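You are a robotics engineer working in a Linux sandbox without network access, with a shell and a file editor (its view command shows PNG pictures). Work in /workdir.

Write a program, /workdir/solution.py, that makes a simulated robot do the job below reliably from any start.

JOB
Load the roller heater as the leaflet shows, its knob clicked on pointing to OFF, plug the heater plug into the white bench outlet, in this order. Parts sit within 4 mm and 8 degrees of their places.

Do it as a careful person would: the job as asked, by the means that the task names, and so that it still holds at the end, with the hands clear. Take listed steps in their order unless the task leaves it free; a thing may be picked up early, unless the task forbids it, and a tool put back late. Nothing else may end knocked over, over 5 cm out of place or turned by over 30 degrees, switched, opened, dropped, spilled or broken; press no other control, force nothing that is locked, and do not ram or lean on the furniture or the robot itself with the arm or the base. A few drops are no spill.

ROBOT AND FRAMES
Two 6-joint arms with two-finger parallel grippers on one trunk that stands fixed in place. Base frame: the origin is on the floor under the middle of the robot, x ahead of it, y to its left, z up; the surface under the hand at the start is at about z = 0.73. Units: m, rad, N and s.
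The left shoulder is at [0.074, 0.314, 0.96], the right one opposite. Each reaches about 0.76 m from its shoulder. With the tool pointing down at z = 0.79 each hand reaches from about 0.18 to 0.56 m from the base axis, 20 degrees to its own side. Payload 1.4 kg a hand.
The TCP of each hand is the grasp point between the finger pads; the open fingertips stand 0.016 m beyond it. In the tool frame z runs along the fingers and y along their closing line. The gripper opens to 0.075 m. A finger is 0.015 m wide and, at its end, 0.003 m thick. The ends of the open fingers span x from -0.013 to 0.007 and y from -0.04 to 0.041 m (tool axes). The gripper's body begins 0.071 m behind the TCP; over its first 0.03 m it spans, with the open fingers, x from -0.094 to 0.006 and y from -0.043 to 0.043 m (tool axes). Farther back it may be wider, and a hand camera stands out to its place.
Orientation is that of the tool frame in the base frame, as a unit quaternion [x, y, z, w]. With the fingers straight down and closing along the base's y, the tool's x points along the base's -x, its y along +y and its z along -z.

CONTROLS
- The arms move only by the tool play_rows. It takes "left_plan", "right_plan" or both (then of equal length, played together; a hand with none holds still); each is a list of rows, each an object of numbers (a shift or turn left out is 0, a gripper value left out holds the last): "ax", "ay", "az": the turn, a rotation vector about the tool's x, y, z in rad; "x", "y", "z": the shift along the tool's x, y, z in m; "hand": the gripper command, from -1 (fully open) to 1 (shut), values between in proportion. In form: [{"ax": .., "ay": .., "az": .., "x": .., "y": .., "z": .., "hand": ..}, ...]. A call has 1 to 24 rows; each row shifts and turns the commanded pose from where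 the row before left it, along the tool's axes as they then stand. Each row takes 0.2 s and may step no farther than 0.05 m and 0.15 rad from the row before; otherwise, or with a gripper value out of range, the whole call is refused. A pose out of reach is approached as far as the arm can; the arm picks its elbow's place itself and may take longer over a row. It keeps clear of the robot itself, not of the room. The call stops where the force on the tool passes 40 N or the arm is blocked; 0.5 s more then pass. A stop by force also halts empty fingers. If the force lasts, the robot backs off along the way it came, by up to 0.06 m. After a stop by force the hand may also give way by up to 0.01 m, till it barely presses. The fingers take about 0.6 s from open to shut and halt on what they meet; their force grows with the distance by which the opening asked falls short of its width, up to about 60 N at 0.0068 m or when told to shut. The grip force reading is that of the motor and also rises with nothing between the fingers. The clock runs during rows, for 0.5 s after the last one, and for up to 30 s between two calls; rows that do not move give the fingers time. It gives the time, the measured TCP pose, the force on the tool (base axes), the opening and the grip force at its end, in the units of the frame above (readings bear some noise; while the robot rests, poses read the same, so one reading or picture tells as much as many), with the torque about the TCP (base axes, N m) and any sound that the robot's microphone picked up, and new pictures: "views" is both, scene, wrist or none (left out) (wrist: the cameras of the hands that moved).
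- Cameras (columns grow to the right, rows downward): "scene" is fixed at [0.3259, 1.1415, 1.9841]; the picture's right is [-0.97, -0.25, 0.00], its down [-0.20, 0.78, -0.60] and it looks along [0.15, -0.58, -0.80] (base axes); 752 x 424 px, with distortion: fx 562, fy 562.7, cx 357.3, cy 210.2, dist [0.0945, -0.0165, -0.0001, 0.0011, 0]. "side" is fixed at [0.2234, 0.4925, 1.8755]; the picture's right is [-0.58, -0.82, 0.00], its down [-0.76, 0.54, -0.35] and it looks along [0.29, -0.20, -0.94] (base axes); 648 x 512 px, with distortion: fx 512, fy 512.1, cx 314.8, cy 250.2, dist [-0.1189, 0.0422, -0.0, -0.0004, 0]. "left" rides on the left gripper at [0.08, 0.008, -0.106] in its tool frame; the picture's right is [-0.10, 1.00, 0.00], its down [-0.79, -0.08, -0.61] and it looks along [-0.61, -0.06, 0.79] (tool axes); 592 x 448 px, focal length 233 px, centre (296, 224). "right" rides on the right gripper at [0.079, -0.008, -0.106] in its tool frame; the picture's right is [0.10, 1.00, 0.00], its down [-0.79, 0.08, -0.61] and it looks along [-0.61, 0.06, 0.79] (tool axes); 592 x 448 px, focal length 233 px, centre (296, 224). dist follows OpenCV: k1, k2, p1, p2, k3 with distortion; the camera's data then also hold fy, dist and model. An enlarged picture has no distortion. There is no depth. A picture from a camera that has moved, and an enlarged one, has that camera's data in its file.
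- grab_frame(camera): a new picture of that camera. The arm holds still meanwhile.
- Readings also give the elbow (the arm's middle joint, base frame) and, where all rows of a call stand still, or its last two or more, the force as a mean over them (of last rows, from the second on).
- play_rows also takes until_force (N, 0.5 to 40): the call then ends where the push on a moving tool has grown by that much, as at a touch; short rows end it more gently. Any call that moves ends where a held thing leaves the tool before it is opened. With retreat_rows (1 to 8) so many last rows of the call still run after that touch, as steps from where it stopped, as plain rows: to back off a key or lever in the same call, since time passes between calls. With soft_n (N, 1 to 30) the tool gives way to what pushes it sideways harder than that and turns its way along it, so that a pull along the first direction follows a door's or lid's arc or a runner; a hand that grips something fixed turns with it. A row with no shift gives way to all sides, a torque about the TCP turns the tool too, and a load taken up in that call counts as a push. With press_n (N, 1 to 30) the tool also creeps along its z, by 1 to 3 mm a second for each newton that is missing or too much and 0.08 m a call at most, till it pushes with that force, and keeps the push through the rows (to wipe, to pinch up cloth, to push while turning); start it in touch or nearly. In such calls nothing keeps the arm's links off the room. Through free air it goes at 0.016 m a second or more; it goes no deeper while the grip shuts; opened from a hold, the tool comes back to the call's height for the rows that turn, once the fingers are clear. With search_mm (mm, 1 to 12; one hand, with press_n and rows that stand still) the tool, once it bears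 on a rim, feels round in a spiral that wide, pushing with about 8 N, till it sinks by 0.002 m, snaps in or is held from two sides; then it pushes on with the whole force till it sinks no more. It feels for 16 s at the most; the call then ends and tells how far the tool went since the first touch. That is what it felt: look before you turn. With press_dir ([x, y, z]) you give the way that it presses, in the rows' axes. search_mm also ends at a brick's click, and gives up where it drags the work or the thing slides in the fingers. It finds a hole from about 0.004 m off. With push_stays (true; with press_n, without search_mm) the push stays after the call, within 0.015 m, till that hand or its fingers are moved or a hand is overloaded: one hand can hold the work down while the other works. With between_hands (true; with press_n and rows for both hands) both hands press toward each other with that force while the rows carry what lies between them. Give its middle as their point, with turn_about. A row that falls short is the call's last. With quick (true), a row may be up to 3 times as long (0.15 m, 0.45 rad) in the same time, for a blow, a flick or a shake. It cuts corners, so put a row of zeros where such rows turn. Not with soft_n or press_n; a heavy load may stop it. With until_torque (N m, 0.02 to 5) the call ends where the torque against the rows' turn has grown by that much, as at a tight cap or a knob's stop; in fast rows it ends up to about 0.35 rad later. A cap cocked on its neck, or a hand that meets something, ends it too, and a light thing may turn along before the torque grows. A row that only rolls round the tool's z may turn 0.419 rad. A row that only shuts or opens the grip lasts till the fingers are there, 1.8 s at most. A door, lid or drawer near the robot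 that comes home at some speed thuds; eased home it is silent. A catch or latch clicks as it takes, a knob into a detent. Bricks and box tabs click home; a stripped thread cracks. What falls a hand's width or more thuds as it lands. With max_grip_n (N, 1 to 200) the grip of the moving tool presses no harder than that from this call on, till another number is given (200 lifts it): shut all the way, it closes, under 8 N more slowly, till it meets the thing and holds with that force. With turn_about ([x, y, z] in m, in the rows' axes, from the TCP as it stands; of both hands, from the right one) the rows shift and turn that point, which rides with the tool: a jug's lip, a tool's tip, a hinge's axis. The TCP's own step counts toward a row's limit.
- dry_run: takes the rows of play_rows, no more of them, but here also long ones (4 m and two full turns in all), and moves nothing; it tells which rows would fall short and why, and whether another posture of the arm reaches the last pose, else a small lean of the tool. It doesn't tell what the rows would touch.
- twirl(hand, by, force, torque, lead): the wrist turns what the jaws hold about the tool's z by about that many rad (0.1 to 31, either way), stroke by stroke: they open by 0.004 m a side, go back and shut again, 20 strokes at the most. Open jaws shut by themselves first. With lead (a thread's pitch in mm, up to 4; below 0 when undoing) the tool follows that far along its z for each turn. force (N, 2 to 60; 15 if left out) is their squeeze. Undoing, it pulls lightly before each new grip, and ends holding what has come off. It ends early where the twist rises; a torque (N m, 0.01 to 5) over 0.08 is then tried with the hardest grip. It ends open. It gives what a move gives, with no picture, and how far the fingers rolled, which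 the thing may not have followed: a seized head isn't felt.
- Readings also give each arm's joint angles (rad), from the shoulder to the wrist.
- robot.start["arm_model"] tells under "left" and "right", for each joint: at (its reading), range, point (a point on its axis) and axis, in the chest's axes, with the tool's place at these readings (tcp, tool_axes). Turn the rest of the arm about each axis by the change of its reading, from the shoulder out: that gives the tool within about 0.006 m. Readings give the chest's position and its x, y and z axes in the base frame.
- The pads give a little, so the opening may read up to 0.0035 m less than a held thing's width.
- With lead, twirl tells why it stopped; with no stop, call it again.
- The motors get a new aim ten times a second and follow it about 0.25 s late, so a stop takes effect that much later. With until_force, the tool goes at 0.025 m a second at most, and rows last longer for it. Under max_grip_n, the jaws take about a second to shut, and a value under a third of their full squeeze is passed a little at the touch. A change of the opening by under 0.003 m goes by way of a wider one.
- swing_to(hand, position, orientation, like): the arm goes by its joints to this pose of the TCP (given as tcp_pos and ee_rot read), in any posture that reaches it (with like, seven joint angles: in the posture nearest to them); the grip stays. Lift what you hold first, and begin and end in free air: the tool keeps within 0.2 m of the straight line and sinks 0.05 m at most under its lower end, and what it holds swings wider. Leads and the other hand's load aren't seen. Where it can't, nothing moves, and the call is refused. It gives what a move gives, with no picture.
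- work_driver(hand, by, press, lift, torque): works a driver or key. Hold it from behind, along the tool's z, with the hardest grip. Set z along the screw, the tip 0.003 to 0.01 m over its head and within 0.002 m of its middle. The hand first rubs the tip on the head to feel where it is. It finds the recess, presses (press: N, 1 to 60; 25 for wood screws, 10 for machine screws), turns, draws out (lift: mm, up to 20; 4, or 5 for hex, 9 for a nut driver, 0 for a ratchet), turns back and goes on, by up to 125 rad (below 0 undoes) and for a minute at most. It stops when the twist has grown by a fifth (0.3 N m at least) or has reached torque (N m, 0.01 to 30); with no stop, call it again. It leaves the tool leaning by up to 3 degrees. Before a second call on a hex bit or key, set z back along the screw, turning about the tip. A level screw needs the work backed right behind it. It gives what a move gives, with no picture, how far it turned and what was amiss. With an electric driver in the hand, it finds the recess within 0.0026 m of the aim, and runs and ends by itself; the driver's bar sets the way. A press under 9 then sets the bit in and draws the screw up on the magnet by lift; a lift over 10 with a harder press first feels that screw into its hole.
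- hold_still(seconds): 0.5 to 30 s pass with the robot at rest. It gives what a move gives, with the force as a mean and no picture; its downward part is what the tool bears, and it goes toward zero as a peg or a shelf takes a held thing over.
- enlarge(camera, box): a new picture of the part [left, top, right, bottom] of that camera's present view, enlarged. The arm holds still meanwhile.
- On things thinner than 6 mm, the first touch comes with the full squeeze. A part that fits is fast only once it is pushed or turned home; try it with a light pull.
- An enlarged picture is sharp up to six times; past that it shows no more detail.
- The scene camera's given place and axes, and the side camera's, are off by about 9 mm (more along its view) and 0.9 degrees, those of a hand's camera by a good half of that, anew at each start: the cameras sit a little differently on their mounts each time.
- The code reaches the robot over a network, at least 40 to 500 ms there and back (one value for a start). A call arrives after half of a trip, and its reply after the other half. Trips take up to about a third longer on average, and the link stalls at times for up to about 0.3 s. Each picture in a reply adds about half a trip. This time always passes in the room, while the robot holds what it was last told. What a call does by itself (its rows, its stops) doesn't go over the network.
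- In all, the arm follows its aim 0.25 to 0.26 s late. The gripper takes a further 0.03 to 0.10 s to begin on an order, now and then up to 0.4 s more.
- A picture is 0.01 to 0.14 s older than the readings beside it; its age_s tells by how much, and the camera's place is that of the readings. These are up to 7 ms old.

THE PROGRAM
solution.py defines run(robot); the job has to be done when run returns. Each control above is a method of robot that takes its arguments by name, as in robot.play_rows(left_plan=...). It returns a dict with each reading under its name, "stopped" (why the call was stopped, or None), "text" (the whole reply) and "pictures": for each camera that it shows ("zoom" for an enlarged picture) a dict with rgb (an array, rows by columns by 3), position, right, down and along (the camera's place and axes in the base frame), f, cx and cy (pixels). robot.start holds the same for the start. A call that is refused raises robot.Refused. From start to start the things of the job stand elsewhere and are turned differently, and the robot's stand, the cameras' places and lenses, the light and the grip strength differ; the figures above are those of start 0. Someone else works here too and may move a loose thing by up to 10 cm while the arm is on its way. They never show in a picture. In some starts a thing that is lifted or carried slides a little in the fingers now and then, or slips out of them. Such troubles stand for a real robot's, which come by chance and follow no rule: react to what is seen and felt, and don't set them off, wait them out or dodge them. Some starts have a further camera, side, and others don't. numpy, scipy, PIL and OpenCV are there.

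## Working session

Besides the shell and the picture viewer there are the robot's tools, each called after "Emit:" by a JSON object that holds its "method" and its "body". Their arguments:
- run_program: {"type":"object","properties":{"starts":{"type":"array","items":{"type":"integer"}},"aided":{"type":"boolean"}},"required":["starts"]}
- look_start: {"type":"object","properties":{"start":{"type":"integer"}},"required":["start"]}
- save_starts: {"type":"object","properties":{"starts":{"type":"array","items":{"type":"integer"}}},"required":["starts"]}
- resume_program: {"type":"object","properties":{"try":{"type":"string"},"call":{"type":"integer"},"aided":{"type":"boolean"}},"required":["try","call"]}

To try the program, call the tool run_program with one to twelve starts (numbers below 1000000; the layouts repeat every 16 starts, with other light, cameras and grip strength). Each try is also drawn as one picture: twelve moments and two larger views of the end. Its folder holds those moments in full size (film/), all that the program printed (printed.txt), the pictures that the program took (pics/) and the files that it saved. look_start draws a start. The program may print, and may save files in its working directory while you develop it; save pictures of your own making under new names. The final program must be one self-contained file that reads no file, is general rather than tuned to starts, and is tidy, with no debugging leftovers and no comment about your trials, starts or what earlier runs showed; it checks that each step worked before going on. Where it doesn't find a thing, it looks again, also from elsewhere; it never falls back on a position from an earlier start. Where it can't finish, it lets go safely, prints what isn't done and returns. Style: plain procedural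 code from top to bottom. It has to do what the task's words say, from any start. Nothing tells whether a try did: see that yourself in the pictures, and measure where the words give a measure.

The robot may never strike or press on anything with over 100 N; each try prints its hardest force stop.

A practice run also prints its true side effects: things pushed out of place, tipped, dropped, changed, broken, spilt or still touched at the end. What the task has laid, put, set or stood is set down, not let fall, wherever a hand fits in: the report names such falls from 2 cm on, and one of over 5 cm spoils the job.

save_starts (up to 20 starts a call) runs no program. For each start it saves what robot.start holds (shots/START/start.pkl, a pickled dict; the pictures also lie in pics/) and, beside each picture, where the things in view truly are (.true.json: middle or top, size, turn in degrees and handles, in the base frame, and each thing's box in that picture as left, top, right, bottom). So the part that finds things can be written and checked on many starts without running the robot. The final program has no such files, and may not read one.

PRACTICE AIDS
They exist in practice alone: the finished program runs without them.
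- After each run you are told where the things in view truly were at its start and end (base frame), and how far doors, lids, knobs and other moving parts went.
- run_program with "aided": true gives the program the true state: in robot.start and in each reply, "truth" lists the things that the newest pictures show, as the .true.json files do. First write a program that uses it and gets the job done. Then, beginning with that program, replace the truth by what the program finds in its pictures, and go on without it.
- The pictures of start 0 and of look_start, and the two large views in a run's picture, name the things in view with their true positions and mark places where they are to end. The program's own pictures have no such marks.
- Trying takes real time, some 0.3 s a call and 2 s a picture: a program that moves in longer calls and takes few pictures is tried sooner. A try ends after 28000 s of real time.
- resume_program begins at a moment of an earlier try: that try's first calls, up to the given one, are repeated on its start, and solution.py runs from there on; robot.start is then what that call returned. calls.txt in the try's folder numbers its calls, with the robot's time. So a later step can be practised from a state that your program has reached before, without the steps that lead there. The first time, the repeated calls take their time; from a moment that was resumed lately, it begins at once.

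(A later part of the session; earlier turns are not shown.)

```bash
cd /workdir; wc -l src/*; cat src/10_base* src/20_arm* src/25_shapes*
```

```text
   91 src/10_base.py
   91 src/20_arm.py
   59 src/25_shapes.py
  273 src/30_vision.py
  204 src/35_move.py
  118 src/40_calib.py
  107 src/42_find.py
   72 src/45_survey.py
    4 src/50_things.py
 1019 total
"""Load the roller heater as its leaflet shows and plug it into the bench outlet.

The arms' readings are several millimetres and degrees off, so both arms are first calibrated by looking at
the heater with their hand cameras. Everything else is found in hand-camera pictures too: first roughly, by
colour in a picture laid flat on a level plane, then exactly, by fitting the edges of a simple model.
Poses are 4 x 4 matrices in the base frame; lengths are in metres and angles in radians.
"""
import cv2
import numpy as np
from scipy.spatial.transform import Rotation

UP = np.array([0.0, 0.0, 1.0])
DEGREE = np.pi / 180
BENCH_Z = 0.73

ARMS = {}     # per hand: commanded pose, latest readings, calibration and what it carries
WORLD = {}    # what has been found: the heater, the outlet and the loose things


# ---------------------------------------------------------------- geometry

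def unit(v):
    v = np.asarray(v, float)
    return v / np.maximum(np.linalg.norm(v, axis=-1, keepdims=True), 1e-12)


def wrapped(angle):
    return (angle + np.pi) % (2 * np.pi) - np.pi


def pose_at(place=(0, 0, 0), turn=(0, 0, 0)):
    pose = np.eye(4)
    pose[:3, :3] = cv2.Rodrigues(np.array(turn, float))[0]
    pose[:3, 3] = place
    return pose


def inverse(pose):
    return np.linalg.inv(pose)


def carried(pose, points):
    """Points given in the frame of one or many poses, in the outer frame."""
    return np.asarray(points, float) @ np.swapaxes(pose[..., :3, :3], -1, -2) + (
        pose[..., None, :3, 3] if np.ndim(points) > 1 else pose[..., :3, 3])


def shifted(pose, shift):
    result = np.array(pose)
    result[..., :3, 3] += shift
    return result


def nudged(pose, change):
    """The pose shifted by change[:3] and turned about its own origin by change[3:], in base axes."""
    result = pose_at(pose[:3, 3] + change[:3], change[3:])
    result[:3, :3] = result[:3, :3] @ pose[:3, :3]
    return result


def change_to(goal, pose):
    """The change that nudges pose to goal; works on many poses at once."""
    turn = goal[..., :3, :3] @ np.swapaxes(pose[..., :3, :3], -1, -2)
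    return np.concatenate([goal[..., :3, 3] - pose[..., :3, 3], Rotation.from_matrix(turn).as_rotvec()], -1)


def yaw_of(pose):
    return np.arctan2(pose[1, 0], pose[0, 0])


def tool_pose(place, heading, pitch, roll=0.0):
    """Fingers down, leaning by pitch toward heading; the hand camera then stands on the far side from it."""
    angles = np.stack(np.broadcast_arrays(heading, np.pi - np.asarray(pitch), roll), -1)
    pose = np.zeros(angles.shape[:-1] + (4, 4))
    pose[..., :3, :3] = Rotation.from_euler("ZYZ", angles).as_matrix()
    pose[..., :3, 3] = place
    pose[..., 3, 3] = 1
    return pose


def combinations(*choices):
    return [grid.ravel() for grid in np.meshgrid(*choices, indexing="ij")]


def straight(start, goal, step=0.03, turn_step=0.1):
    """Poses along the straight way to goal, without the start."""
    change = change_to(goal, start)
    count = int(np.ceil(max(np.linalg.norm(change[:3]) / step, np.linalg.norm(change[3:]) / turn_step, 1e-3)))
    return np.array([nudged(start, change * (k + 1) / count) for k in range(count)])


# ---------------------------------------------------------------- the arms' kinematics

SHOULDER = {"left": np.array([0.06, 0.3, 0.96]), "right": np.array([0.06, -0.3, 0.96])}
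SHOULDER_OUT, UPPER_ARM, FOREARM, FOREARM_BEND, WRIST_LINK = 0.02, 0.264, 0.25224, 0.2402, 0.074
TOOL_LENGTH, TOOL_SIDE = 0.1663, 0.044
JOINT_LOW = np.array([-1.45, -1.40, 0.25, -1.45, -1.45, -1.96])
JOINT_HIGH = np.array([1.45, 1.95, 2.75, 1.45, 1.45, 1.96])
LINK_WEIGHTS = np.array([11.8, 9.8, 4.4, 3.9, 6.9])


def chain(hand, joints):
    """The tool's pose and the torque of gravity about each joint, for one or many sets of joint angles."""
    swing, lift, elbow, nod, side, roll = (joints[..., k, None] for k in range(6))
    out = np.cos(swing) * [1, 0, 0] + np.sin(swing) * [0, 1, 0]
    across = np.cos(swing) * [0, 1, 0] - np.sin(swing) * [1, 0, 0]
    fore = elbow - lift - np.pi / 2
    wrist = np.cos(fore - nod) * out + np.sin(fore - nod) * UP
    normal = np.sin(fore - nod) * out - np.cos(fore - nod) * UP
    z = np.cos(side) * wrist + np.sin(side) * across
    sideways = np.cos(side) * across - np.sin(side) * wrist
    x = np.cos(roll) * normal + np.sin(roll) * sideways
    y = np.cos(roll) * sideways - np.sin(roll) * normal
    at_lift = SHOULDER[hand] + SHOULDER_OUT * out
    at_elbow = at_lift + UPPER_ARM * (np.sin(lift) * out + np.cos(lift) * UP)
    at_nod = at_elbow + FOREARM * (np.cos(fore + FOREARM_BEND) * out + np.sin(fore + FOREARM_BEND) * UP)
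    at_side = at_nod + WRIST_LINK * wrist
    tcp = at_side + TOOL_LENGTH * z + TOOL_SIDE * x
    pose = np.zeros(joints.shape[:-1] + (4, 4))
    pose[..., :3, :] = np.stack([x, y, z, tcp], -1)
    pose[..., 3, 3] = 1
    centres = [(at_lift + at_elbow) / 2, (at_elbow + at_nod) / 2, (at_nod + at_side) / 2, at_side + 0.04 * z,
               at_side + 0.07 * z]
    hinges = [(at_lift, across), (at_elbow, -across), (at_nod, across), (at_side, -normal), (at_side, z)]
    torques = np.zeros(joints.shape)
    for k, (place, axis) in enumerate(hinges):
        lever = sum(weight * (centre - place) for weight, centre in zip(LINK_WEIGHTS[k:], centres[k:]))
        torques[..., k + 1] = lever[..., 0] * axis[..., 1] - lever[..., 1] * axis[..., 0]
    return pose, torques


def joints_for(hand, pose):
    """Joint angles for one or many tool poses; beyond reach, those of the stretched arm."""
    x, z = pose[..., :3, 0], pose[..., :3, 2]
    wrist = pose[..., :3, 3] - TOOL_LENGTH * z - TOOL_SIDE * x - SHOULDER[hand]
    swing = np.arctan2(wrist[..., 1], wrist[..., 0])
    x_out, z_out = (v[..., 0] * np.cos(swing) + v[..., 1] * np.sin(swing) for v in (x, z))
    x_across, z_across = (v[..., 1] * np.cos(swing) - v[..., 0] * np.sin(swing) for v in (x, z))
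    side = np.arcsin(np.clip(z_across, -1, 1))
    slope = np.arctan2(z[..., 2], z_out)
    roll = np.arctan2(x_across / np.maximum(np.cos(side), 1e-6), x_out * np.sin(slope) - x[..., 2] * np.cos(slope))
    out = np.hypot(wrist[..., 0], wrist[..., 1]) - SHOULDER_OUT - WRIST_LINK * np.cos(slope)
    height = wrist[..., 2] - WRIST_LINK * np.sin(slope)
    span = np.clip(np.hypot(out, height), 0.02, UPPER_ARM + FOREARM - 1e-9)
    lift = np.pi / 2 - np.arctan2(height, out) - np.arccos(
        (UPPER_ARM ** 2 + span ** 2 - FOREARM ** 2) / (2 * UPPER_ARM * span))
    elbow = np.arccos((UPPER_ARM ** 2 + FOREARM ** 2 - span ** 2) / (2 * UPPER_ARM * FOREARM)) - FOREARM_BEND
    return np.stack([swing, lift, elbow, wrapped(elbow - lift - np.pi / 2 - slope), side, roll], -1)


def joint_errors(hand, joints, errors):
    """True less read joint angles: a fixed offset and a sag under the arm's own weight."""
    return errors[:6] + errors[6:12] * chain(hand, joints)[1]


def true_pose(hand, read, errors=None):
    joints = joints_for(hand, read)
    return chain(hand, joints + joint_errors(hand, joints, ARMS[hand]["errors"] if errors is None else errors))[0]


def read_joints(hand, pose):
    """What the joints read when the tool truly has this pose."""
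    joints = joints_for(hand, pose)
    return joints - joint_errors(hand, joints, ARMS[hand]["errors"])


def joint_room(hand, pose):
    """How far the joint nearest to its limit is from it; below zero for a pose out of reach."""
    joints = read_joints(hand, pose)
    stretched = joints_for(hand, pose)[..., 2] > np.pi - FOREARM_BEND - 0.01
    return np.where(stretched, -1.0, np.minimum(joints - JOINT_LOW, JOINT_HIGH - joints).min(-1))


def tool_of(hand):
    """The tool's true pose now."""
    return true_pose(hand, ARMS[hand]["read"])


def azimuth(hand, place):
    return np.arctan2(place[1] - SHOULDER[hand][1], place[0] - SHOULDER[hand][0])


# ---------------------------------------------------------------- shapes

# Sections of a finger: height along the tool's z, the x of its back edge, its thickness.
FINGER = [(0.016, -0.005, 0.003), (-0.003, -0.018, 0.005), (-0.058, -0.07, 0.026)]
FINGERTIP = (0.005, 0.0016, 0.016)

# The heater's frame: on the bench under the middle of the dark plate, x to the back row, y away from the knob.
PLATE_X, PLATE_Y, PLATE_Z = 0.0799, 0.1109, 0.04
BODY_X, BODY_Y, BODY_Z, BAND_Z = 0.092, (-0.188, 0.122), 0.0362, 0.0216
WELL, WELL_RADIUS = (0.045, -0.151), 0.0205
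PEG_TOP = 0.0895
ROWS = {"large": {"x": 0.049, "count": 4, "pitch": 0.055, "peg": 0.0115, "tip": 0.0089},
        "medium": {"x": -0.005, "count": 4, "pitch": 0.055, "peg": 0.0085, "tip": 0.006},
        "small": {"x": -0.052, "count": 5, "pitch": 0.043, "peg": 0.006, "tip": 0.0035}}
PEGS = [(kind, row["x"], (k - (row["count"] - 1) / 2) * row["pitch"])
        for kind, row in ROWS.items() for k in range(row["count"])]


def heater_edges(eye):
    plate = rectangle(-PLATE_X, PLATE_X, -PLATE_Y, PLATE_Y, PLATE_Z, 0.006, (24, 16), 1)
    plate[facing(plate, eye), 2] = BODY_Z
    body = rectangle(-BODY_X, BODY_X, *BODY_Y, BODY_Z, 0.015, (28, 16), -1)
    body[facing(body, eye), 2] = BAND_Z
    rows = [plate, body, ring([*WELL, BODY_Z], WELL_RADIUS, 16, 1)]
    for kind, x, y in PEGS:
        rows += [flanks(x, y, ROWS[kind]["peg"], PLATE_Z + 0.012, PEG_TOP - 0.008, eye, 4),
                 ring([x, y, PEG_TOP], ROWS[kind]["tip"], 10)]
    rows = np.vstack(rows)
    pegs = [(x, y, ROWS[kind]["peg"], PLATE_Z, PEG_TOP) for kind, x, y in PEGS]
    return rows[~behind_posts(rows[:, :3], eye, pegs)]


# Round things, each in a frame at the middle of its foot: radius and height.
ROUND = {"large": (0.0187, 0.062), "medium": (0.0148, 0.062), "small": (0.0118, 0.062),
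         "pot": (0.02, 0.044), "knob": (0.015, 0.018)}
COUNTS = {"large": 4, "medium": 4, "small": 5, "pot": 1, "knob": 1, "cover": 1, "plug": 1}
POINTER = (0.001, 0.014, 0.0015)


def round_edges(kind, eye):
    radius, height = ROUND[kind]
    top, foot = ring([0, 0, height - 0.0007], radius - 0.0001, 28), ring([0, 0, 0.0003], radius - 0.0001, 28)
    rows = [top[facing(top, eye) == (eye[2] < height)], foot[facing(foot, eye) == (eye[2] > 0)]]
    if kind in ROWS:
        rows.append(flanks(0, 0, radius - 0.0011, 0.008, height - 0.008, eye, 12))
    else:
        rows.append(flanks(0, 0, radius, 0.002, height - 0.002, eye, 8))
    if eye[2] > height + 0.01:
        if kind == "knob":
            rows.append(rectangle(*POINTER[:2], -POINTER[2], POINTER[2], height, 0.0005, (2, 10), -1))
        else:
            rows.append(ring([0, 0, height], 0.0166, 32, -1) if kind == "pot" else ring([0, 0, height], 0.004, 10, -1))
    return np.vstack(rows)


def model_of(kind):
    return lambda eye: round_edges(kind, eye)
```

```bash
cd /workdir; cat src/30_vision*
```

```text
# ---------------------------------------------------------------- pictures

def project(view, points):
    """Pixel positions of points; those behind the camera land far outside the picture."""
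    local = (np.asarray(points) - view["pose"][:3, 3]) @ view["pose"][:3, :3]
    pixels = local[..., :2] / np.maximum(local[..., 2:], 1e-3) * view["f"] + view["centre"]
    return np.where(local[..., 2:] > 1e-3, np.clip(pixels, -5000, 5000), -5000)


def ray(view, pixel):
    return unit(view["pose"][:3, :3] @ np.r_[(np.asarray(pixel) - view["centre"]) / view["f"], 1])


def sample(image, pixels, outside=None):
    flat = np.asarray(pixels, np.float32).reshape(-1, 2)
    grid = np.concatenate([flat, np.zeros((-len(flat) % 1024, 2), np.float32)]).reshape(-1, 1024, 2)
    border = cv2.BORDER_REPLICATE if outside is None else cv2.BORDER_CONSTANT
    values = cv2.remap(image, grid, None, cv2.INTER_LINEAR, borderMode=border, borderValue=(outside or 0,) * 3)
    return values.reshape((-1,) + image.shape[2:])[:len(flat)].reshape(np.shape(pixels)[:-1] + image.shape[2:])


def in_sight(view, points):
    """Which points lie in the picture and not behind the hand."""
    return sample(view["mask"], project(view, points), outside=255) == 0


def mask_off(view, points):
    """Mark the picture as hidden behind the convex body with these corners."""
    cv2.fillConvexPoly(view["mask"], cv2.convexHull(project(view, points).astype(np.int32)), 255)


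def view_from(hand, picture, read, gap):
    """A hand camera's picture with the camera's true pose, and the hand masked off."""
    tool = true_pose(hand, read)
    view = {"hand": hand, "read": read, "tool": tool, "f": picture["f"],
            "centre": np.array([picture["cx"], picture["cy"]]) - 0.5,
            "pose": tool @ camera_mount(hand, ARMS[hand]["errors"]),
            "image": cv2.GaussianBlur(picture["rgb"].astype(np.float32), (0, 0), 0.7),
            "mask": np.pad(np.zeros(np.array(picture["rgb"].shape[:2]) - 6, np.uint8), 3, constant_values=255)}
    for sign in (-1, 1):
        for part in (FINGER[:2], FINGER[1:]):
            mask_off(view, carried(tool, [(x, sign * (gap / 2 + y), z + 0.0015) for z, back, thick in part
                                          for x in (back, 0.0075) for y in (-0.0015, thick + 0.0015)]))
    wide = max(gap / 2 + 0.03, 0.048)
    mask_off(view, carried(tool, np.transpose(combinations((-0.094, 0.008), (-wide, wide), (-0.055, -0.1)))))
    return view


def camera_mount(hand, errors):
    return ARMS[hand]["mount"] @ pose_at(errors[12:15], errors[15:18])


def given_pose(picture):
    axes = Rotation.from_matrix(np.transpose([picture["right"], picture["down"], picture["along"]]))
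    return pose_at(picture["position"], axes.as_rotvec())


def look(robot, hand, around=None, radius=0.06):
    """A new picture of the hand's camera with the arm at rest, enlarged on a place if one is given."""
    arm = ARMS[hand]
    whole, box = np.array(arm["picture size"]), None
    if around is not None:
        local = carried(inverse(tool_of(hand) @ camera_mount(hand, arm["errors"])), around)
        depth = max(local[2], 0.03)
        zoom = min(whole[1] / (2 * arm["f"] * radius / depth), 6)
        size = np.round(whole / zoom)
        corner = np.round(np.clip(local[:2] / depth * arm["f"] + (whole - size) / 2, 0, whole - size))
        box = [int(v) for v in (*corner, *(corner + size))] if zoom > 1.15 else None
    for _ in range(3):
        reply = robot.enlarge(camera=hand, box=box) if box else robot.grab_frame(camera=hand)
        picture = reply["pictures"]["zoom" if box else hand]
        crept = np.linalg.norm(picture["position"] - (arm["raw"] @ arm["mount"])[:3, 3])
        if crept < 0.002:
            break
        note("crept", crept)  #DBG
        take_readings(robot.hold_still(seconds=0.5))
    return view_from(hand, picture, arm["read"], arm["gap"])


def recalibrated(view):
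    """An earlier picture with the camera's pose by the present calibration."""
    tool = true_pose(view["hand"], view["read"])
    return dict(view, tool=tool, pose=tool @ camera_mount(view["hand"], ARMS[view["hand"]]["errors"]))


def level_grid(low, high, z, cell):
    """Points of a level plane, in rows along x and columns along y."""
    xs, ys = np.arange(low[0], high[0], cell), np.arange(low[1], high[1], cell)
    return np.stack(np.broadcast_arrays(xs[:, None], ys[None, :], z), -1)


def laid_flat(view, grid):
    """The picture's colours at the points of a grid, and where the grid is in sight."""
    pixels = project(view, grid)
    return sample(view["image"], pixels), sample(view["mask"], pixels, outside=255) == 0


def disc(radius, cell, hole=-1.0):
    """A filter that averages over a disc or a ring."""
    span = np.arange(-int(radius / cell) - 1, int(radius / cell) + 2) * cell
    distance = np.hypot(span[:, None], span[None, :])
    weights = np.clip((radius - distance) / cell + 0.5, 0, 1) * np.clip((distance - hole) / cell + 0.5, 0, 1)
    return (weights / weights.sum()).astype(np.float32)


def averaged(image, kernel):
    return cv2.filter2D(image.astype(np.float32), -1, kernel, borderType=cv2.BORDER_CONSTANT)


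def peaks(score, least, apart):
    """Cells of the highest scores, at least so many cells apart, best first."""
    score = np.array(score, np.float32)
    found = []
    while score.max() > least and len(found) < 30:
        cell = np.unravel_index(score.argmax(), score.shape)
        found.append(cell)
        cv2.circle(score, (int(cell[1]), int(cell[0])), int(apart), -1e9, -1)
    return found


# ---------------------------------------------------------------- fitting a model's edges to pictures
# A model is a function of the eye's place that gives the edges seen from there, one row for each sample:
# point, direction along the edge, outward direction, and +1 if it is brighter outside, -1 if darker, else 0.

def edges(points, along, outward, contrast=0):
    points = np.atleast_2d(points)
    return np.hstack([points, np.broadcast_to(along, points.shape), np.broadcast_to(outward, points.shape),
                      np.full((len(points), 1), contrast)])


def line(start, end, outward, count, contrast=0):
    start, end = np.array(start, float), np.array(end, float)
    points = start + (end - start) * ((np.arange(count) + 0.5) / count)[:, None]
    return edges(points, unit(end - start), np.array(outward, float), contrast)


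def ring(centre, radius, count, contrast=0):
    angles = (np.arange(count) + 0.5) * 2 * np.pi / count
    outward = np.stack([np.cos(angles), np.sin(angles), 0 * angles], 1)
    return edges(centre + radius * outward, outward[:, [1, 0, 2]] * [-1, 1, 0], outward, contrast)


def rectangle(x0, x1, y0, y1, z, corner, counts, contrast=0):
    return np.vstack([line([x, y0 + corner, z], [x, y1 - corner, z], [sign, 0, 0], counts[0], contrast)
                      for x, sign in ((x0, -1), (x1, 1))] +
                     [line([x0 + corner, y, z], [x1 - corner, y, z], [0, sign, 0], counts[1], contrast)
                      for y, sign in ((y0, -1), (y1, 1))])


def flanks(x, y, radius, z0, z1, eye, count, contrast=0):
    """The two outlines of an upright cylinder."""
    toward = np.arctan2(eye[1] - y, eye[0] - x)
    spread = np.arccos(min(radius / max(np.hypot(eye[0] - x, eye[1] - y), 1e-6), 1))
    sides = [np.array([np.cos(angle), np.sin(angle), 0]) for angle in (toward - spread, toward + spread)]
    return np.vstack([line(radius * side + [x, y, z0], radius * side + [x, y, z1], side, count, contrast)
                      for side in sides])


def facing(rows, eye):
    return ((eye - rows[:, :3]) * rows[:, 6:9]).sum(1) > 0


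def behind_posts(points, eye, posts):
    """Which points are hidden by upright cylinders (x, y, radius, foot, top) that they are no part of."""
    if len(posts) == 0:
        return np.zeros(len(points), bool)
    x, y, radius, foot, top = np.asarray(posts, float).T
    dx, dy, dz = (eye - points).T[:, :, None]
    px, py, pz = points[:, 0, None] - x, points[:, 1, None] - y, points[:, 2, None]
    a, b, squared = dx * dx + dy * dy + 1e-12, px * dx + py * dy, px * px + py * py
    root = np.sqrt(np.maximum(b * b - a * (squared - (radius + 0.0005) ** 2), 0))
    dz = np.where(np.abs(dz) < 1e-6, 1e-6, dz)
    at_foot, at_top = (foot - pz) / dz, (top + 0.0005 - pz) / dz
    enters = np.maximum(np.maximum((-b - root) / a, np.minimum(at_foot, at_top)), 0)
    leaves = np.minimum(np.minimum((-b + root) / a, np.maximum(at_foot, at_top)), 1)
    own = (squared < (radius + 0.0015) ** 2) & (pz > foot - 0.001) & (pz < top + 0.001)
    return ((leaves > enters) & ~own).any(1)


def edges_in(view, model, pose, posts=()):
    """A model's visible edges: their rows, pixels and outward normals in the picture."""
    eye = view["pose"][:3, 3]
    rows = model(carried(inverse(pose), eye))
    points = carried(pose, rows[:, :3])
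    seen = in_sight(view, points) & ~behind_posts(points, eye, posts)
    rows, points = rows[seen], points[seen]
    pixels = project(view, points)
    along, outward = (project(view, points + 1e-4 * rows[:, k:k + 3] @ pose[:3, :3].T) - pixels for k in (3, 6))
    normals = unit(along[:, ::-1] * [-1, 1])
    return rows, pixels, normals * np.where((outward * normals).sum(1) < 0, -1, 1)[:, None]


def nearest_edges(view, pixels, normals, contrast, reach):
    """Along each normal: how many pixels away the best edge within reach lies, and its strength."""
    steps = np.arange(-int(2 * reach) - 3, int(2 * reach) + 4) / 2
    across = pixels[:, None] + normals[:, None] * steps[None, :, None]
    along = normals[:, None, ::-1] * [-1, 1]
    colours = sum(sample(view["image"], across + k * along) for k in (-1.2, 0, 1.2)) / 3
    slope, steps = (colours[:, 3:] - colours[:, :-3]) / 1.5, (steps[3:] + steps[:-3]) / 2
    strength = np.where(contrast[:, None] * slope.sum(2) < 0, 0, np.linalg.norm(slope, axis=2) / 3 ** 0.5)
    peak = (strength[:, 1:-1] >= strength[:, 2:]) & (strength[:, 1:-1] > strength[:, :-2])
    nearness = np.exp(-0.5 * (steps[1:-1] / (0.7 * reach)) ** 2)
    best = (np.sqrt(np.minimum(strength[:, 1:-1], 40)) * peak * nearness).argmax(1) + 1
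    row = np.arange(len(pixels))
    before, top, after = (strength[row, best + k] for k in (-1, 0, 1))
    fraction = np.clip(0.5 * (before - after) / np.minimum(before - 2 * top + after, -1e-6), -1, 1)
    return steps[best] + fraction / 2, top * peak[row, best - 1]


def fit_edges(views, model, pose, spread, reaches=(8, 5, 3, 2, 1.5), posts=(), faint=2.0):
    """Move a model, by about spread at most, till its edges lie on those in the pictures.

    Gives the pose, the share of the visible edges that were met, and the information matrix of the pose.
    """
    start, prior = pose, np.diag(1 / np.asarray(spread, float) ** 2)
    for reach in reaches:
        matches = []
        for view in views:
            rows, pixels, normals = edges_in(view, model, pose, posts)
            if len(rows) >= 6:
                away, strength = nearest_edges(view, pixels, normals, rows[:, 9], reach)
                matches.append((view, rows[:, :3], pixels + normals * away[:, None], normals,
                                np.clip((strength - faint) / (3 * faint), 0, 1)))
        if not matches:
            return start, 0.0, prior
        trust = np.concatenate([match[4] for match in matches])
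        for sharpness in (2.5, 3.0, 3.5, 4.0):
            slopes, misses = [], []
            for view, local, targets, normals, _ in matches:
                points = carried(pose, local)
                pixels = project(view, points)
                axes = view["pose"][:3, :3]
                depth = (points - view["pose"][:3, 3]) @ axes[:, 2]
                slope = np.c_[normals * view["f"], -((pixels - view["centre"]) * normals).sum(1)] @ axes.T
                slope /= depth[:, None]
                slopes.append(np.hstack([slope, np.cross(points - pose[:3, 3], slope)]))
                misses.append(((targets - pixels) * normals).sum(1))
            slopes, misses = np.vstack(slopes), np.concatenate(misses)
            scale = max(0.5, reach / sharpness)
            weights = trust / (1 + (misses / scale) ** 2) ** 2 / (2 * scale) ** 2
            information = slopes.T @ (slopes * weights[:, None]) + prior
            pose = nudged(pose, np.linalg.solve(information,
                                                slopes.T @ (weights * misses) - prior @ change_to(pose, start)))
    return pose, float(((np.abs(misses) < 0.8) & (trust > 0)).mean()), information


def swung_onto_edges(view, model, pose, span, rolls=(0.0,), posts=()):
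    """Coarse search: swing the model about the camera, by up to span pixels, onto the picture's edges."""
    soft = cv2.GaussianBlur(view["image"], (0, 0), 1.4)
    gradient = np.dstack([cv2.Sobel(soft, cv2.CV_32F, 1, 0), cv2.Sobel(soft, cv2.CV_32F, 0, 1)]) / 24
    gradient = np.pad(gradient, ((span, span), (span, span), (0, 0)))
    steps = np.arange(0, 2 * span + 1, 2)
    eye = pose_at(view["pose"][:3, 3])
    best, best_score = pose, -1
    for roll in rolls:
        rolled = eye @ pose_at(turn=roll * unit(pose[:3, 3] - eye[:3, 3])) @ inverse(eye) @ pose
        rows, pixels, normals = edges_in(view, model, rolled, posts)
        if len(rows) < 6:
            continue
        score = np.zeros((len(steps), len(steps)))
        for (column, row), (nx, ny), contrast in zip(np.round(pixels).astype(int), normals, rows[:, 9]):
            patch = gradient[row:row + 2 * span + 1:2, column:column + 2 * span + 1:2]
            across, along = patch[..., :3] * nx + patch[..., 3:] * ny, patch[..., 3:] * nx - patch[..., :3] * ny
            strength = np.maximum((np.abs(across) - np.abs(along)).sum(2), 0)
            score += strength / (strength + 6) * (contrast * across.sum(2) >= 0) / len(rows)
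        if score.max() > best_score:
            row, column = np.unravel_index(score.argmax(), score.shape)
            middle = pixels.mean(0)
            swing = np.cross(ray(view, middle), ray(view, middle + steps[[column, row]] - span))
            best, best_score = eye @ pose_at(turn=swing) @ inverse(eye) @ rolled, score.max()
    return best
```

```bash
cd /workdir; cat src/35_move* src/40_calib*
```

```text
# ---------------------------------------------------------------- moving

OPEN_GAP = 0.075
SWING_PLAY = 0.0018    # backlash of the first joint, which no weight takes up


def take_readings(reply):
    for hand, arm in ARMS.items():
        arm["raw"] = pose_at(reply[hand + "_tcp_pos"], Rotation.from_quat(reply[hand + "_ee_rot"]).as_rotvec())
        joints = joints_for(hand, arm["raw"])
        arm["swing"] = np.clip(arm.get("swing", joints[0]), joints[0] - SWING_PLAY, joints[0] + SWING_PLAY)
        arm["read"] = chain(hand, np.r_[arm["swing"], joints[1:]])[0]
        arm["gap"] = reply[hand + "_finger_gap"]
        arm["force"] = np.array(reply[hand + "_wrist_force"])


def begin(start):
    WORLD.clear()
    WORLD.update(heater=pose_at((0, 0, BENCH_Z)), things=[], fixtures=[])
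    for hand in SHOULDER:
        ARMS[hand] = {"errors": np.zeros(18), "fingertips": [], "sightings": [], "lag": np.zeros(6), "load": None,
                      "bench colour": np.array([90.0, 130.0, 120.0])}
    take_readings(start)
    for hand, arm in ARMS.items():
        picture = start["pictures"][hand]
        arm["mount"] = inverse(arm["raw"]) @ given_pose(picture)
        arm["picture size"], arm["f"] = picture["rgb"].shape[1::-1], picture["f"]
        arm["command"] = arm["read"]


def play(robot, hand, commands, gap=None, **options):
    """Take the commanded pose through these poses, one a row. Gives the last reply."""
    arm = ARMS[hand]
    rows = []
    for command in commands:
        step = inverse(arm["command"]) @ command
        values = np.r_[step[:3, 3], Rotation.from_matrix(step[:3, :3]).as_rotvec()]
        rows.append(dict(zip(("x", "y", "z", "ax", "ay", "az"), values.tolist())))
        arm["command"] = command
    if gap is not None:
        rows[0]["hand"] = float(np.clip(1 - 2 * gap / OPEN_GAP, -1, 1))
    for first in range(0, len(rows), 24):
        reply = robot.play_rows(**{hand + "_plan": rows[first:first + 24]}, **options)
        take_readings(reply)
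        astray = np.linalg.norm(arm["read"][:3, 3] - commands[min(first + 24, len(rows)) - 1][:3, 3]) > 0.025
        if reply["stopped"] or astray or {"press_n", "soft_n"} & set(options):
            arm["command"], arm["lag"] = arm["read"], np.zeros(6)
            note("resync", hand, reply["stopped"], astray, arm["force"])  #DBG
            break
    return reply


def follow(robot, hand, stretches, speed=0.2, gap=None, **options):
    """Follow stretches of true tool poses, easing into and out of each. Gives the last reply."""
    arm = ARMS[hand]
    commands = [arm["command"]]
    for stretch in stretches:
        aims = [nudged(pose, arm["lag"]) for pose in chain(hand, read_joints(hand, stretch))[0]]
        poses = np.array([commands[-1]] + aims)
        changes = change_to(poses[1:], poses[:-1])
        lengths = np.max([np.linalg.norm(changes[:, :3], axis=1), np.linalg.norm(changes[:, 3:], axis=1) / 3.2,
                          np.abs(np.diff(joints_for(hand, poses), axis=0)).max(1) / 5], 0)
        marks = np.r_[0, np.cumsum(lengths + 1e-9)]
        count = int(np.ceil(1.45 * marks[-1] / (0.2 * speed)))
        time = np.arange(1, count + 1) / count
        for mark in marks[-1] * (0.25 * time + 0.75 * np.sin(time * np.pi / 2) ** 2) * (1 - 1e-9):
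            k = min(np.searchsorted(marks, mark), len(changes)) - 1
            commands.append(nudged(poses[k], changes[k] * (mark - marks[k]) / (marks[k + 1] - marks[k])))
    return play(robot, hand, commands[1:] + commands[-1:], gap, **options)


def move(robot, hand, goal, speed=0.12, gap=None, **options):
    """Go straight to a true pose. Tells whether nothing stopped the move."""
    return not follow(robot, hand, [goal[None]], speed, gap, **options)["stopped"]


def settle(robot, hand, goal, tolerance=0.0008, back=0.008 * UP, tries=3):
    """Come to rest at a pose in spite of the joints' friction, by coming in anew with a corrected aim."""
    if not move(robot, hand, goal, 0.08):
        return False
    for attempt in range(tries + 1):
        miss = change_to(goal, tool_of(hand))
        along = miss[:3] @ unit(back)
        ARMS[hand]["lag"] = ARMS[hand]["lag"] + miss
        note("settle", hand, attempt, miss * 1e3)  #DBG
        if attempt == tries or (np.linalg.norm(miss[:3] - along * unit(back)) < tolerance and abs(along) < 0.004):
            break
        if follow(robot, hand, [shifted(goal, back)[None], goal[None]], 0.05)["stopped"]:
            return False
    return True


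def set_gap(robot, hand, gap):
    play(robot, hand, [ARMS[hand]["command"]], gap)


def grip(robot, hand, force):
    """Shut the fingers and give the width that they hold."""
    play(robot, hand, [ARMS[hand]["command"]] * 2, 0.0, max_grip_n=force)
    return ARMS[hand]["gap"]


# ---------------------------------------------------------------- keeping clear of things
# An obstacle is an upright block with round corners: x, y, yaw, half length, half width, corner radius, top.

def hand_points(hand, gap):
    """Points on the surface of the hand and its camera, in the tool's frame."""
    heights, backs, thicknesses = np.array(FINGER[::-1]).T
    points = []
    for z in (0.016, 0.009, 0.001, -0.009, -0.02, -0.032, -0.045, -0.058):
        back, thick = np.interp(z, heights, backs), np.interp(z, heights, thicknesses)
        points += [(x, sign * (gap / 2 + y), z) for x in np.linspace(back, 0.006, 2 + int((0.006 - back) / 0.014))
                   for y in (0, thick) for sign in (-1, 1)]
    for z, wide in ((-0.068, max(gap / 2 + 0.028, 0.044)), (-0.09, 0.044)):
        points += [(x, y, z) for x in (-0.094, 0.007) for y in np.linspace(-wide, wide, 9)]
        points += [(x, y, z) for x in np.linspace(-0.08, -0.008, 5) for y in (-wide, wide)]
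    points += [(0.03 * np.cos(a) - TOOL_SIDE, 0.03 * np.sin(a), z) for a in np.arange(8) * np.pi / 4
               for z in (-0.12, -0.16, -0.2)]
    mount = ARMS[hand]["mount"]
    camera = carried(mount, np.transpose(combinations((-0.011, 0, 0.011), (-0.011, 0.011), (-0.022, 0))))
    rod = np.linspace((-0.01, 0, -0.125), camera.mean(0), 9)
    return np.vstack([points, camera, rod + (0, 0, 0.005)])


def distances(points, obstacles):
    """For each point, how far it is from the nearest obstacle or the bench; below zero inside one."""
    points = np.asarray(points, np.float32)
    result = points[..., 2] - BENCH_Z
    low, high = points.reshape(-1, 3).min(0), points.reshape(-1, 3).max(0)
    for x, y, yaw, length, width, radius, top in np.asarray(obstacles).tolist():
        size = length + width + radius + 0.03
        if top < low[2] - 0.03 or not (low[0] - size < x < high[0] + size and low[1] - size < y < high[1] + size):
            continue
        near = points[..., 2] < top + 0.03
        dx, dy, dz = (points[near] - np.float32([x, y, top])).T
        a = np.abs(dx * np.cos(yaw) + dy * np.sin(yaw)) - length
        b = np.abs(dy * np.cos(yaw) - dx * np.sin(yaw)) - width
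        side = np.hypot(np.maximum(a, 0), np.maximum(b, 0)) + np.minimum(np.maximum(a, b), 0) - radius
        away = np.hypot(np.maximum(side, 0), np.maximum(dz, 0)) + np.minimum(np.maximum(side, dz), 0)
        result[near] = np.minimum(result[near], away)
    return np.minimum(result, 0.03)


def clearance(poses, points, obstacles):
    return distances(carried(poses, points), obstacles).min(-1)


def block(pose, length, width, radius, top, centre=(0, 0)):
    return (*carried(pose, (*centre, 0))[:2], yaw_of(pose), length, width, radius, top)


def obstacles(but=()):
    """The fixtures, and all loose things but these."""
    heater = WORLD["heater"]
    found = [block(heater, BODY_X - 0.015, (BODY_Y[1] - BODY_Y[0]) / 2 - 0.015, 0.015, BENCH_Z + BODY_Z,
                   (0, sum(BODY_Y) / 2)),
             block(heater, PLATE_X, PLATE_Y, 0, BENCH_Z + PLATE_Z)] + WORLD["fixtures"]
    found += [block(heater, 0, 0, ROWS[kind]["peg"], BENCH_Z + PEG_TOP, (x, y)) for kind, x, y in PEGS]
    for thing in WORLD["things"]:
        if not any(thing is other for other in but):
            found += blocks_of(thing)
    return found


def raised(hand, pose, level):
    """The pose lifted to a level, and drawn in toward the shoulder as far as that takes."""
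    inward = unit((SHOULDER[hand] - pose[:3, 3]) * [1, 1, 0])
    if level <= pose[2, 3]:
        return pose
    trials = np.array([shifted(pose, (level - pose[2, 3]) * UP + draw * inward) for draw in np.arange(0, 0.1, 0.004)])
    return trials[(joint_room(hand, trials) > min(joint_room(hand, pose), 0) - 1e-6).argmax()]


def way_between(hand, start, goal, gap, margin=0.02):
    """Stretches up, over and down that keep the hand and its load clear of everything, or None."""
    load = ARMS[hand]["load"]
    points = np.vstack([hand_points(hand, gap)] + ([] if load is None else [load["points"]]))
    blocks = obstacles(but=[] if load is None else [load["thing"]])
    for needed in (margin, margin / 2):
        for level in np.arange(min(start[2, 3], goal[2, 3]), max(start[2, 3], goal[2, 3]) + 0.2, 0.015):
            top, over = raised(hand, start, level), raised(hand, goal, level)
            ends = joints_for(hand, np.array([top, over]))
            count = 3 + int(np.abs(ends[1] - ends[0]).max() / 0.04)
            arc = chain(hand, np.linspace(*ends, count))[0]
            if joint_room(hand, arc).min() > -0.06 and clearance(arc, points, blocks).min() >= needed:
                return [top[None]] * (top is not start) + [arc[1:]] + [goal[None]] * (over is not goal)
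    return None


def travel(robot, hand, goal, gap=None, speed=0.2):
    """Go to a true pose by a clear way. Tells whether the tool got there."""
    way = way_between(hand, tool_of(hand), goal, max(ARMS[hand]["gap"], gap or 0))
    if way is None:
        note("no way", hand, goal[:3, 3])  #DBG
        return False
    ARMS[hand]["lag"] = np.zeros(6)
    return not follow(robot, hand, way, speed, gap)["stopped"]


def park(robot, hand):
    side = 1 if hand == "left" else -1
    return travel(robot, hand, tool_pose((0.25, 0.52 * side, 0.98), 0.5 * side, 0.0))


# ---------------------------------------------------------------- calibration
# An arm's errors: six joint offsets, six joint compliances, and the shift and turn of its camera on the mount.

ERROR_SPREAD = np.array([0.04] * 6 + [0.004] * 6 + [0.004, 0.004, 0.008] + [0.009] * 3)
HEATER_SPREAD = np.array([0.05, 0.05, 0.001, 1e-5, 1e-5, 0.1])
SIGHTING_NOISE = np.diag([0.0004] * 3 + [0.001] * 3) ** 2


def fingertips_in(view, gap):
    """Pixels of the two fingertips, seen against a bright background, or None."""
    grey = view["image"].mean(2)
    tips = carried(view["tool"], [(FINGERTIP[0], sign * (gap / 2 + FINGERTIP[1]), FINGERTIP[2]) for sign in (-1, 1)])
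    span = int(0.13 * view["f"])
    found = []
    for column, row in project(view, tips).astype(int):
        patch = grey[max(row - span, 0):row + span, max(column - span, 0):column + span]
        dark, bright = np.percentile(patch, (5, 60))
        _, labels, stats, _ = cv2.connectedComponentsWithStats((patch < (dark + bright) / 2).astype(np.uint8))
        if bright < dark + 25 or not labels[-1].any():
            return None
        finger = np.bincount(labels[-1][labels[-1] > 0]).argmax()
        top = stats[finger, cv2.CC_STAT_TOP]
        if top < 3 or (labels[top:top + 4] == finger).sum() > 0.16 * view["f"]:
            return None
        middle = np.nonzero(labels[top:top + 4] == finger)[1].mean()
        above, below = patch[top - 1:top + 1, int(round(middle))]
        fraction = np.clip((above - (dark + bright) / 2) / max(above - below, 1), 0, 1)
        found.append((middle + max(column - span, 0), top - 1 + fraction + max(row - span, 0)))
    return carried(inverse(view["tool"]), tips), (np.array(found) - view["centre"]) / view["f"]


def calibration_misses(hand, errors, heater):
    """Weighted differences between what the hand's camera has seen and what these errors would show it."""
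    arm = ARMS[hand]
    mount = camera_mount(hand, errors)
    misses = [errors / ERROR_SPREAD]
    for tips, directions in arm["fingertips"]:
        local = carried(inverse(mount), tips)
        misses.append((local[:, :2] / local[:, 2:] - directions).ravel() / 0.001)
    if arm["sightings"]:
        reads, cameras, seen, weights = (np.array(part) for part in zip(*arm["sightings"]))
        expected = cameras @ inverse(true_pose(hand, reads, errors) @ mount) @ heater
        misses.append((weights @ change_to(expected, seen)[:, :, None]).ravel())
    return np.concatenate(misses)


def adjust_calibration(rounds=3):
    """Least squares for both arms' errors and the heater's pose, over all that has been seen so far."""
    step = 1e-4
    for done in range(rounds):
        heater = WORLD["heater"]
        normal, pull = np.diag(np.arange(42) >= 36).astype(float), np.zeros(42)
        pull[38] = (BENCH_Z - heater[2, 3]) / HEATER_SPREAD[2]
        for first, hand in ((0, "left"), (18, "right")):
            errors, sighted = ARMS[hand]["errors"], 6 * len(ARMS[hand]["sightings"])
            misses = calibration_misses(hand, errors, heater)
            slopes = np.zeros((len(misses), 42))
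            for k, change in enumerate(np.diag(ERROR_SPREAD) * step):
                slopes[:, first + k] = (calibration_misses(hand, errors + change, heater) - misses) / step
            for k, change in enumerate(np.diag(HEATER_SPREAD) * step):
                slopes[:, 36 + k] = (calibration_misses(hand, errors, nudged(heater, change)) - misses) / step
            trust = np.ones(len(misses))
            if sighted and done:
                trust[-sighted:] = np.repeat(1 / (1 + (misses[-sighted:].reshape(-1, 6) ** 2).mean(1) / 4), 6)
            normal += slopes.T @ (slopes * trust[:, None])
            pull -= slopes.T @ (misses * trust)
        change = np.linalg.solve(normal, pull) * np.r_[ERROR_SPREAD, ERROR_SPREAD, HEATER_SPREAD]
        ARMS["left"]["errors"] = ARMS["left"]["errors"] + change[:18]
        ARMS["right"]["errors"] = ARMS["right"]["errors"] + change[18:36]
        WORLD["heater"] = nudged(heater, change[36:])


def heater_roughly(view):
    """The heater's pose by its dark plate in a white surround, or None."""
    cell = 0.004
    grid = level_grid((0.25, -0.3), (0.95, 0.9), BENCH_Z + PLATE_Z, cell)
    colours, seen = laid_flat(view, grid)
    tint = np.log(colours + 2) - np.log(bench_colour(view) + 2)
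    not_bench = tint[..., 0] - tint[..., 1] > 0.15
    white, dark = seen & not_bench & (tint[..., 1] > 0.15), seen & not_bench & (tint[..., 1] < -0.1)
    a, b = np.meshgrid(*[np.arange(-55, 56) * cell] * 2, indexing="ij")
    best, best_score = None, 0.8
    for yaw in np.arange(-45, 46, 3) * DEGREE:
        x, y = a * np.cos(yaw) + b * np.sin(yaw), b * np.cos(yaw) - a * np.sin(yaw)
        plate = (np.abs(x) < PLATE_X) & (np.abs(y) < PLATE_Y)
        rim = (np.abs(x) < BODY_X) & (y > BODY_Y[0]) & (y < BODY_Y[1]) & ~plate
        score = averaged(dark - 0.5 * white, plate / plate.sum()) + averaged(white - 1.0 * dark, rim / rim.sum())
        if score.max() > best_score:
            place = grid[np.unravel_index(score.argmax(), score.shape)]
            best, best_score = pose_at(place - PLATE_Z * UP, yaw * UP), score.max()
    return best


def sight_heater(view, coarse=False, posts=()):
    """Fit the heater in a picture and keep the result for the calibration. Gives its pose as seen, or None."""
    pose = WORLD["heater"]
    if coarse:
        pose = swung_onto_edges(view, heater_edges, pose, 2 * int(0.07 * view["f"]), np.array([-4, 0, 4]) * DEGREE)
    spread = [0.02] * 3 + [0.06] * 3 if coarse else [0.004] * 3 + [0.015] * 3
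    reaches = (10, 8, 5, 3, 2, 1.5) if coarse else (5, 3, 2, 1.5)
    pose, share, information = fit_edges([view], heater_edges, pose, spread, reaches, posts)
    note("sight", view["hand"], coarse, share, change_to(pose, WORLD["heater"]) * 1e3)  #DBG
    if share < 0.6:
        return None
    weight = np.linalg.cholesky(inverse(inverse(information) + SIGHTING_NOISE)).T
    ARMS[view["hand"]]["sightings"].append((view["read"], view["pose"], pose, weight))
    return pose


def bench_colour(view):
    """The colour of the green bench in this camera, kept from the last picture that showed enough of it."""
    colours, seen = laid_flat(view, level_grid((0.3, -0.3), (0.8, 0.8), BENCH_Z, 0.008))
    green = colours[seen & (colours[..., 1] > 1.12 * colours[..., 0]) & (colours[..., 1] > 0.8 * colours[..., 2])]
    if len(green) > 150:
        ARMS[view["hand"]]["bench colour"] = np.median(green, 0)
    return ARMS[view["hand"]]["bench colour"]
```

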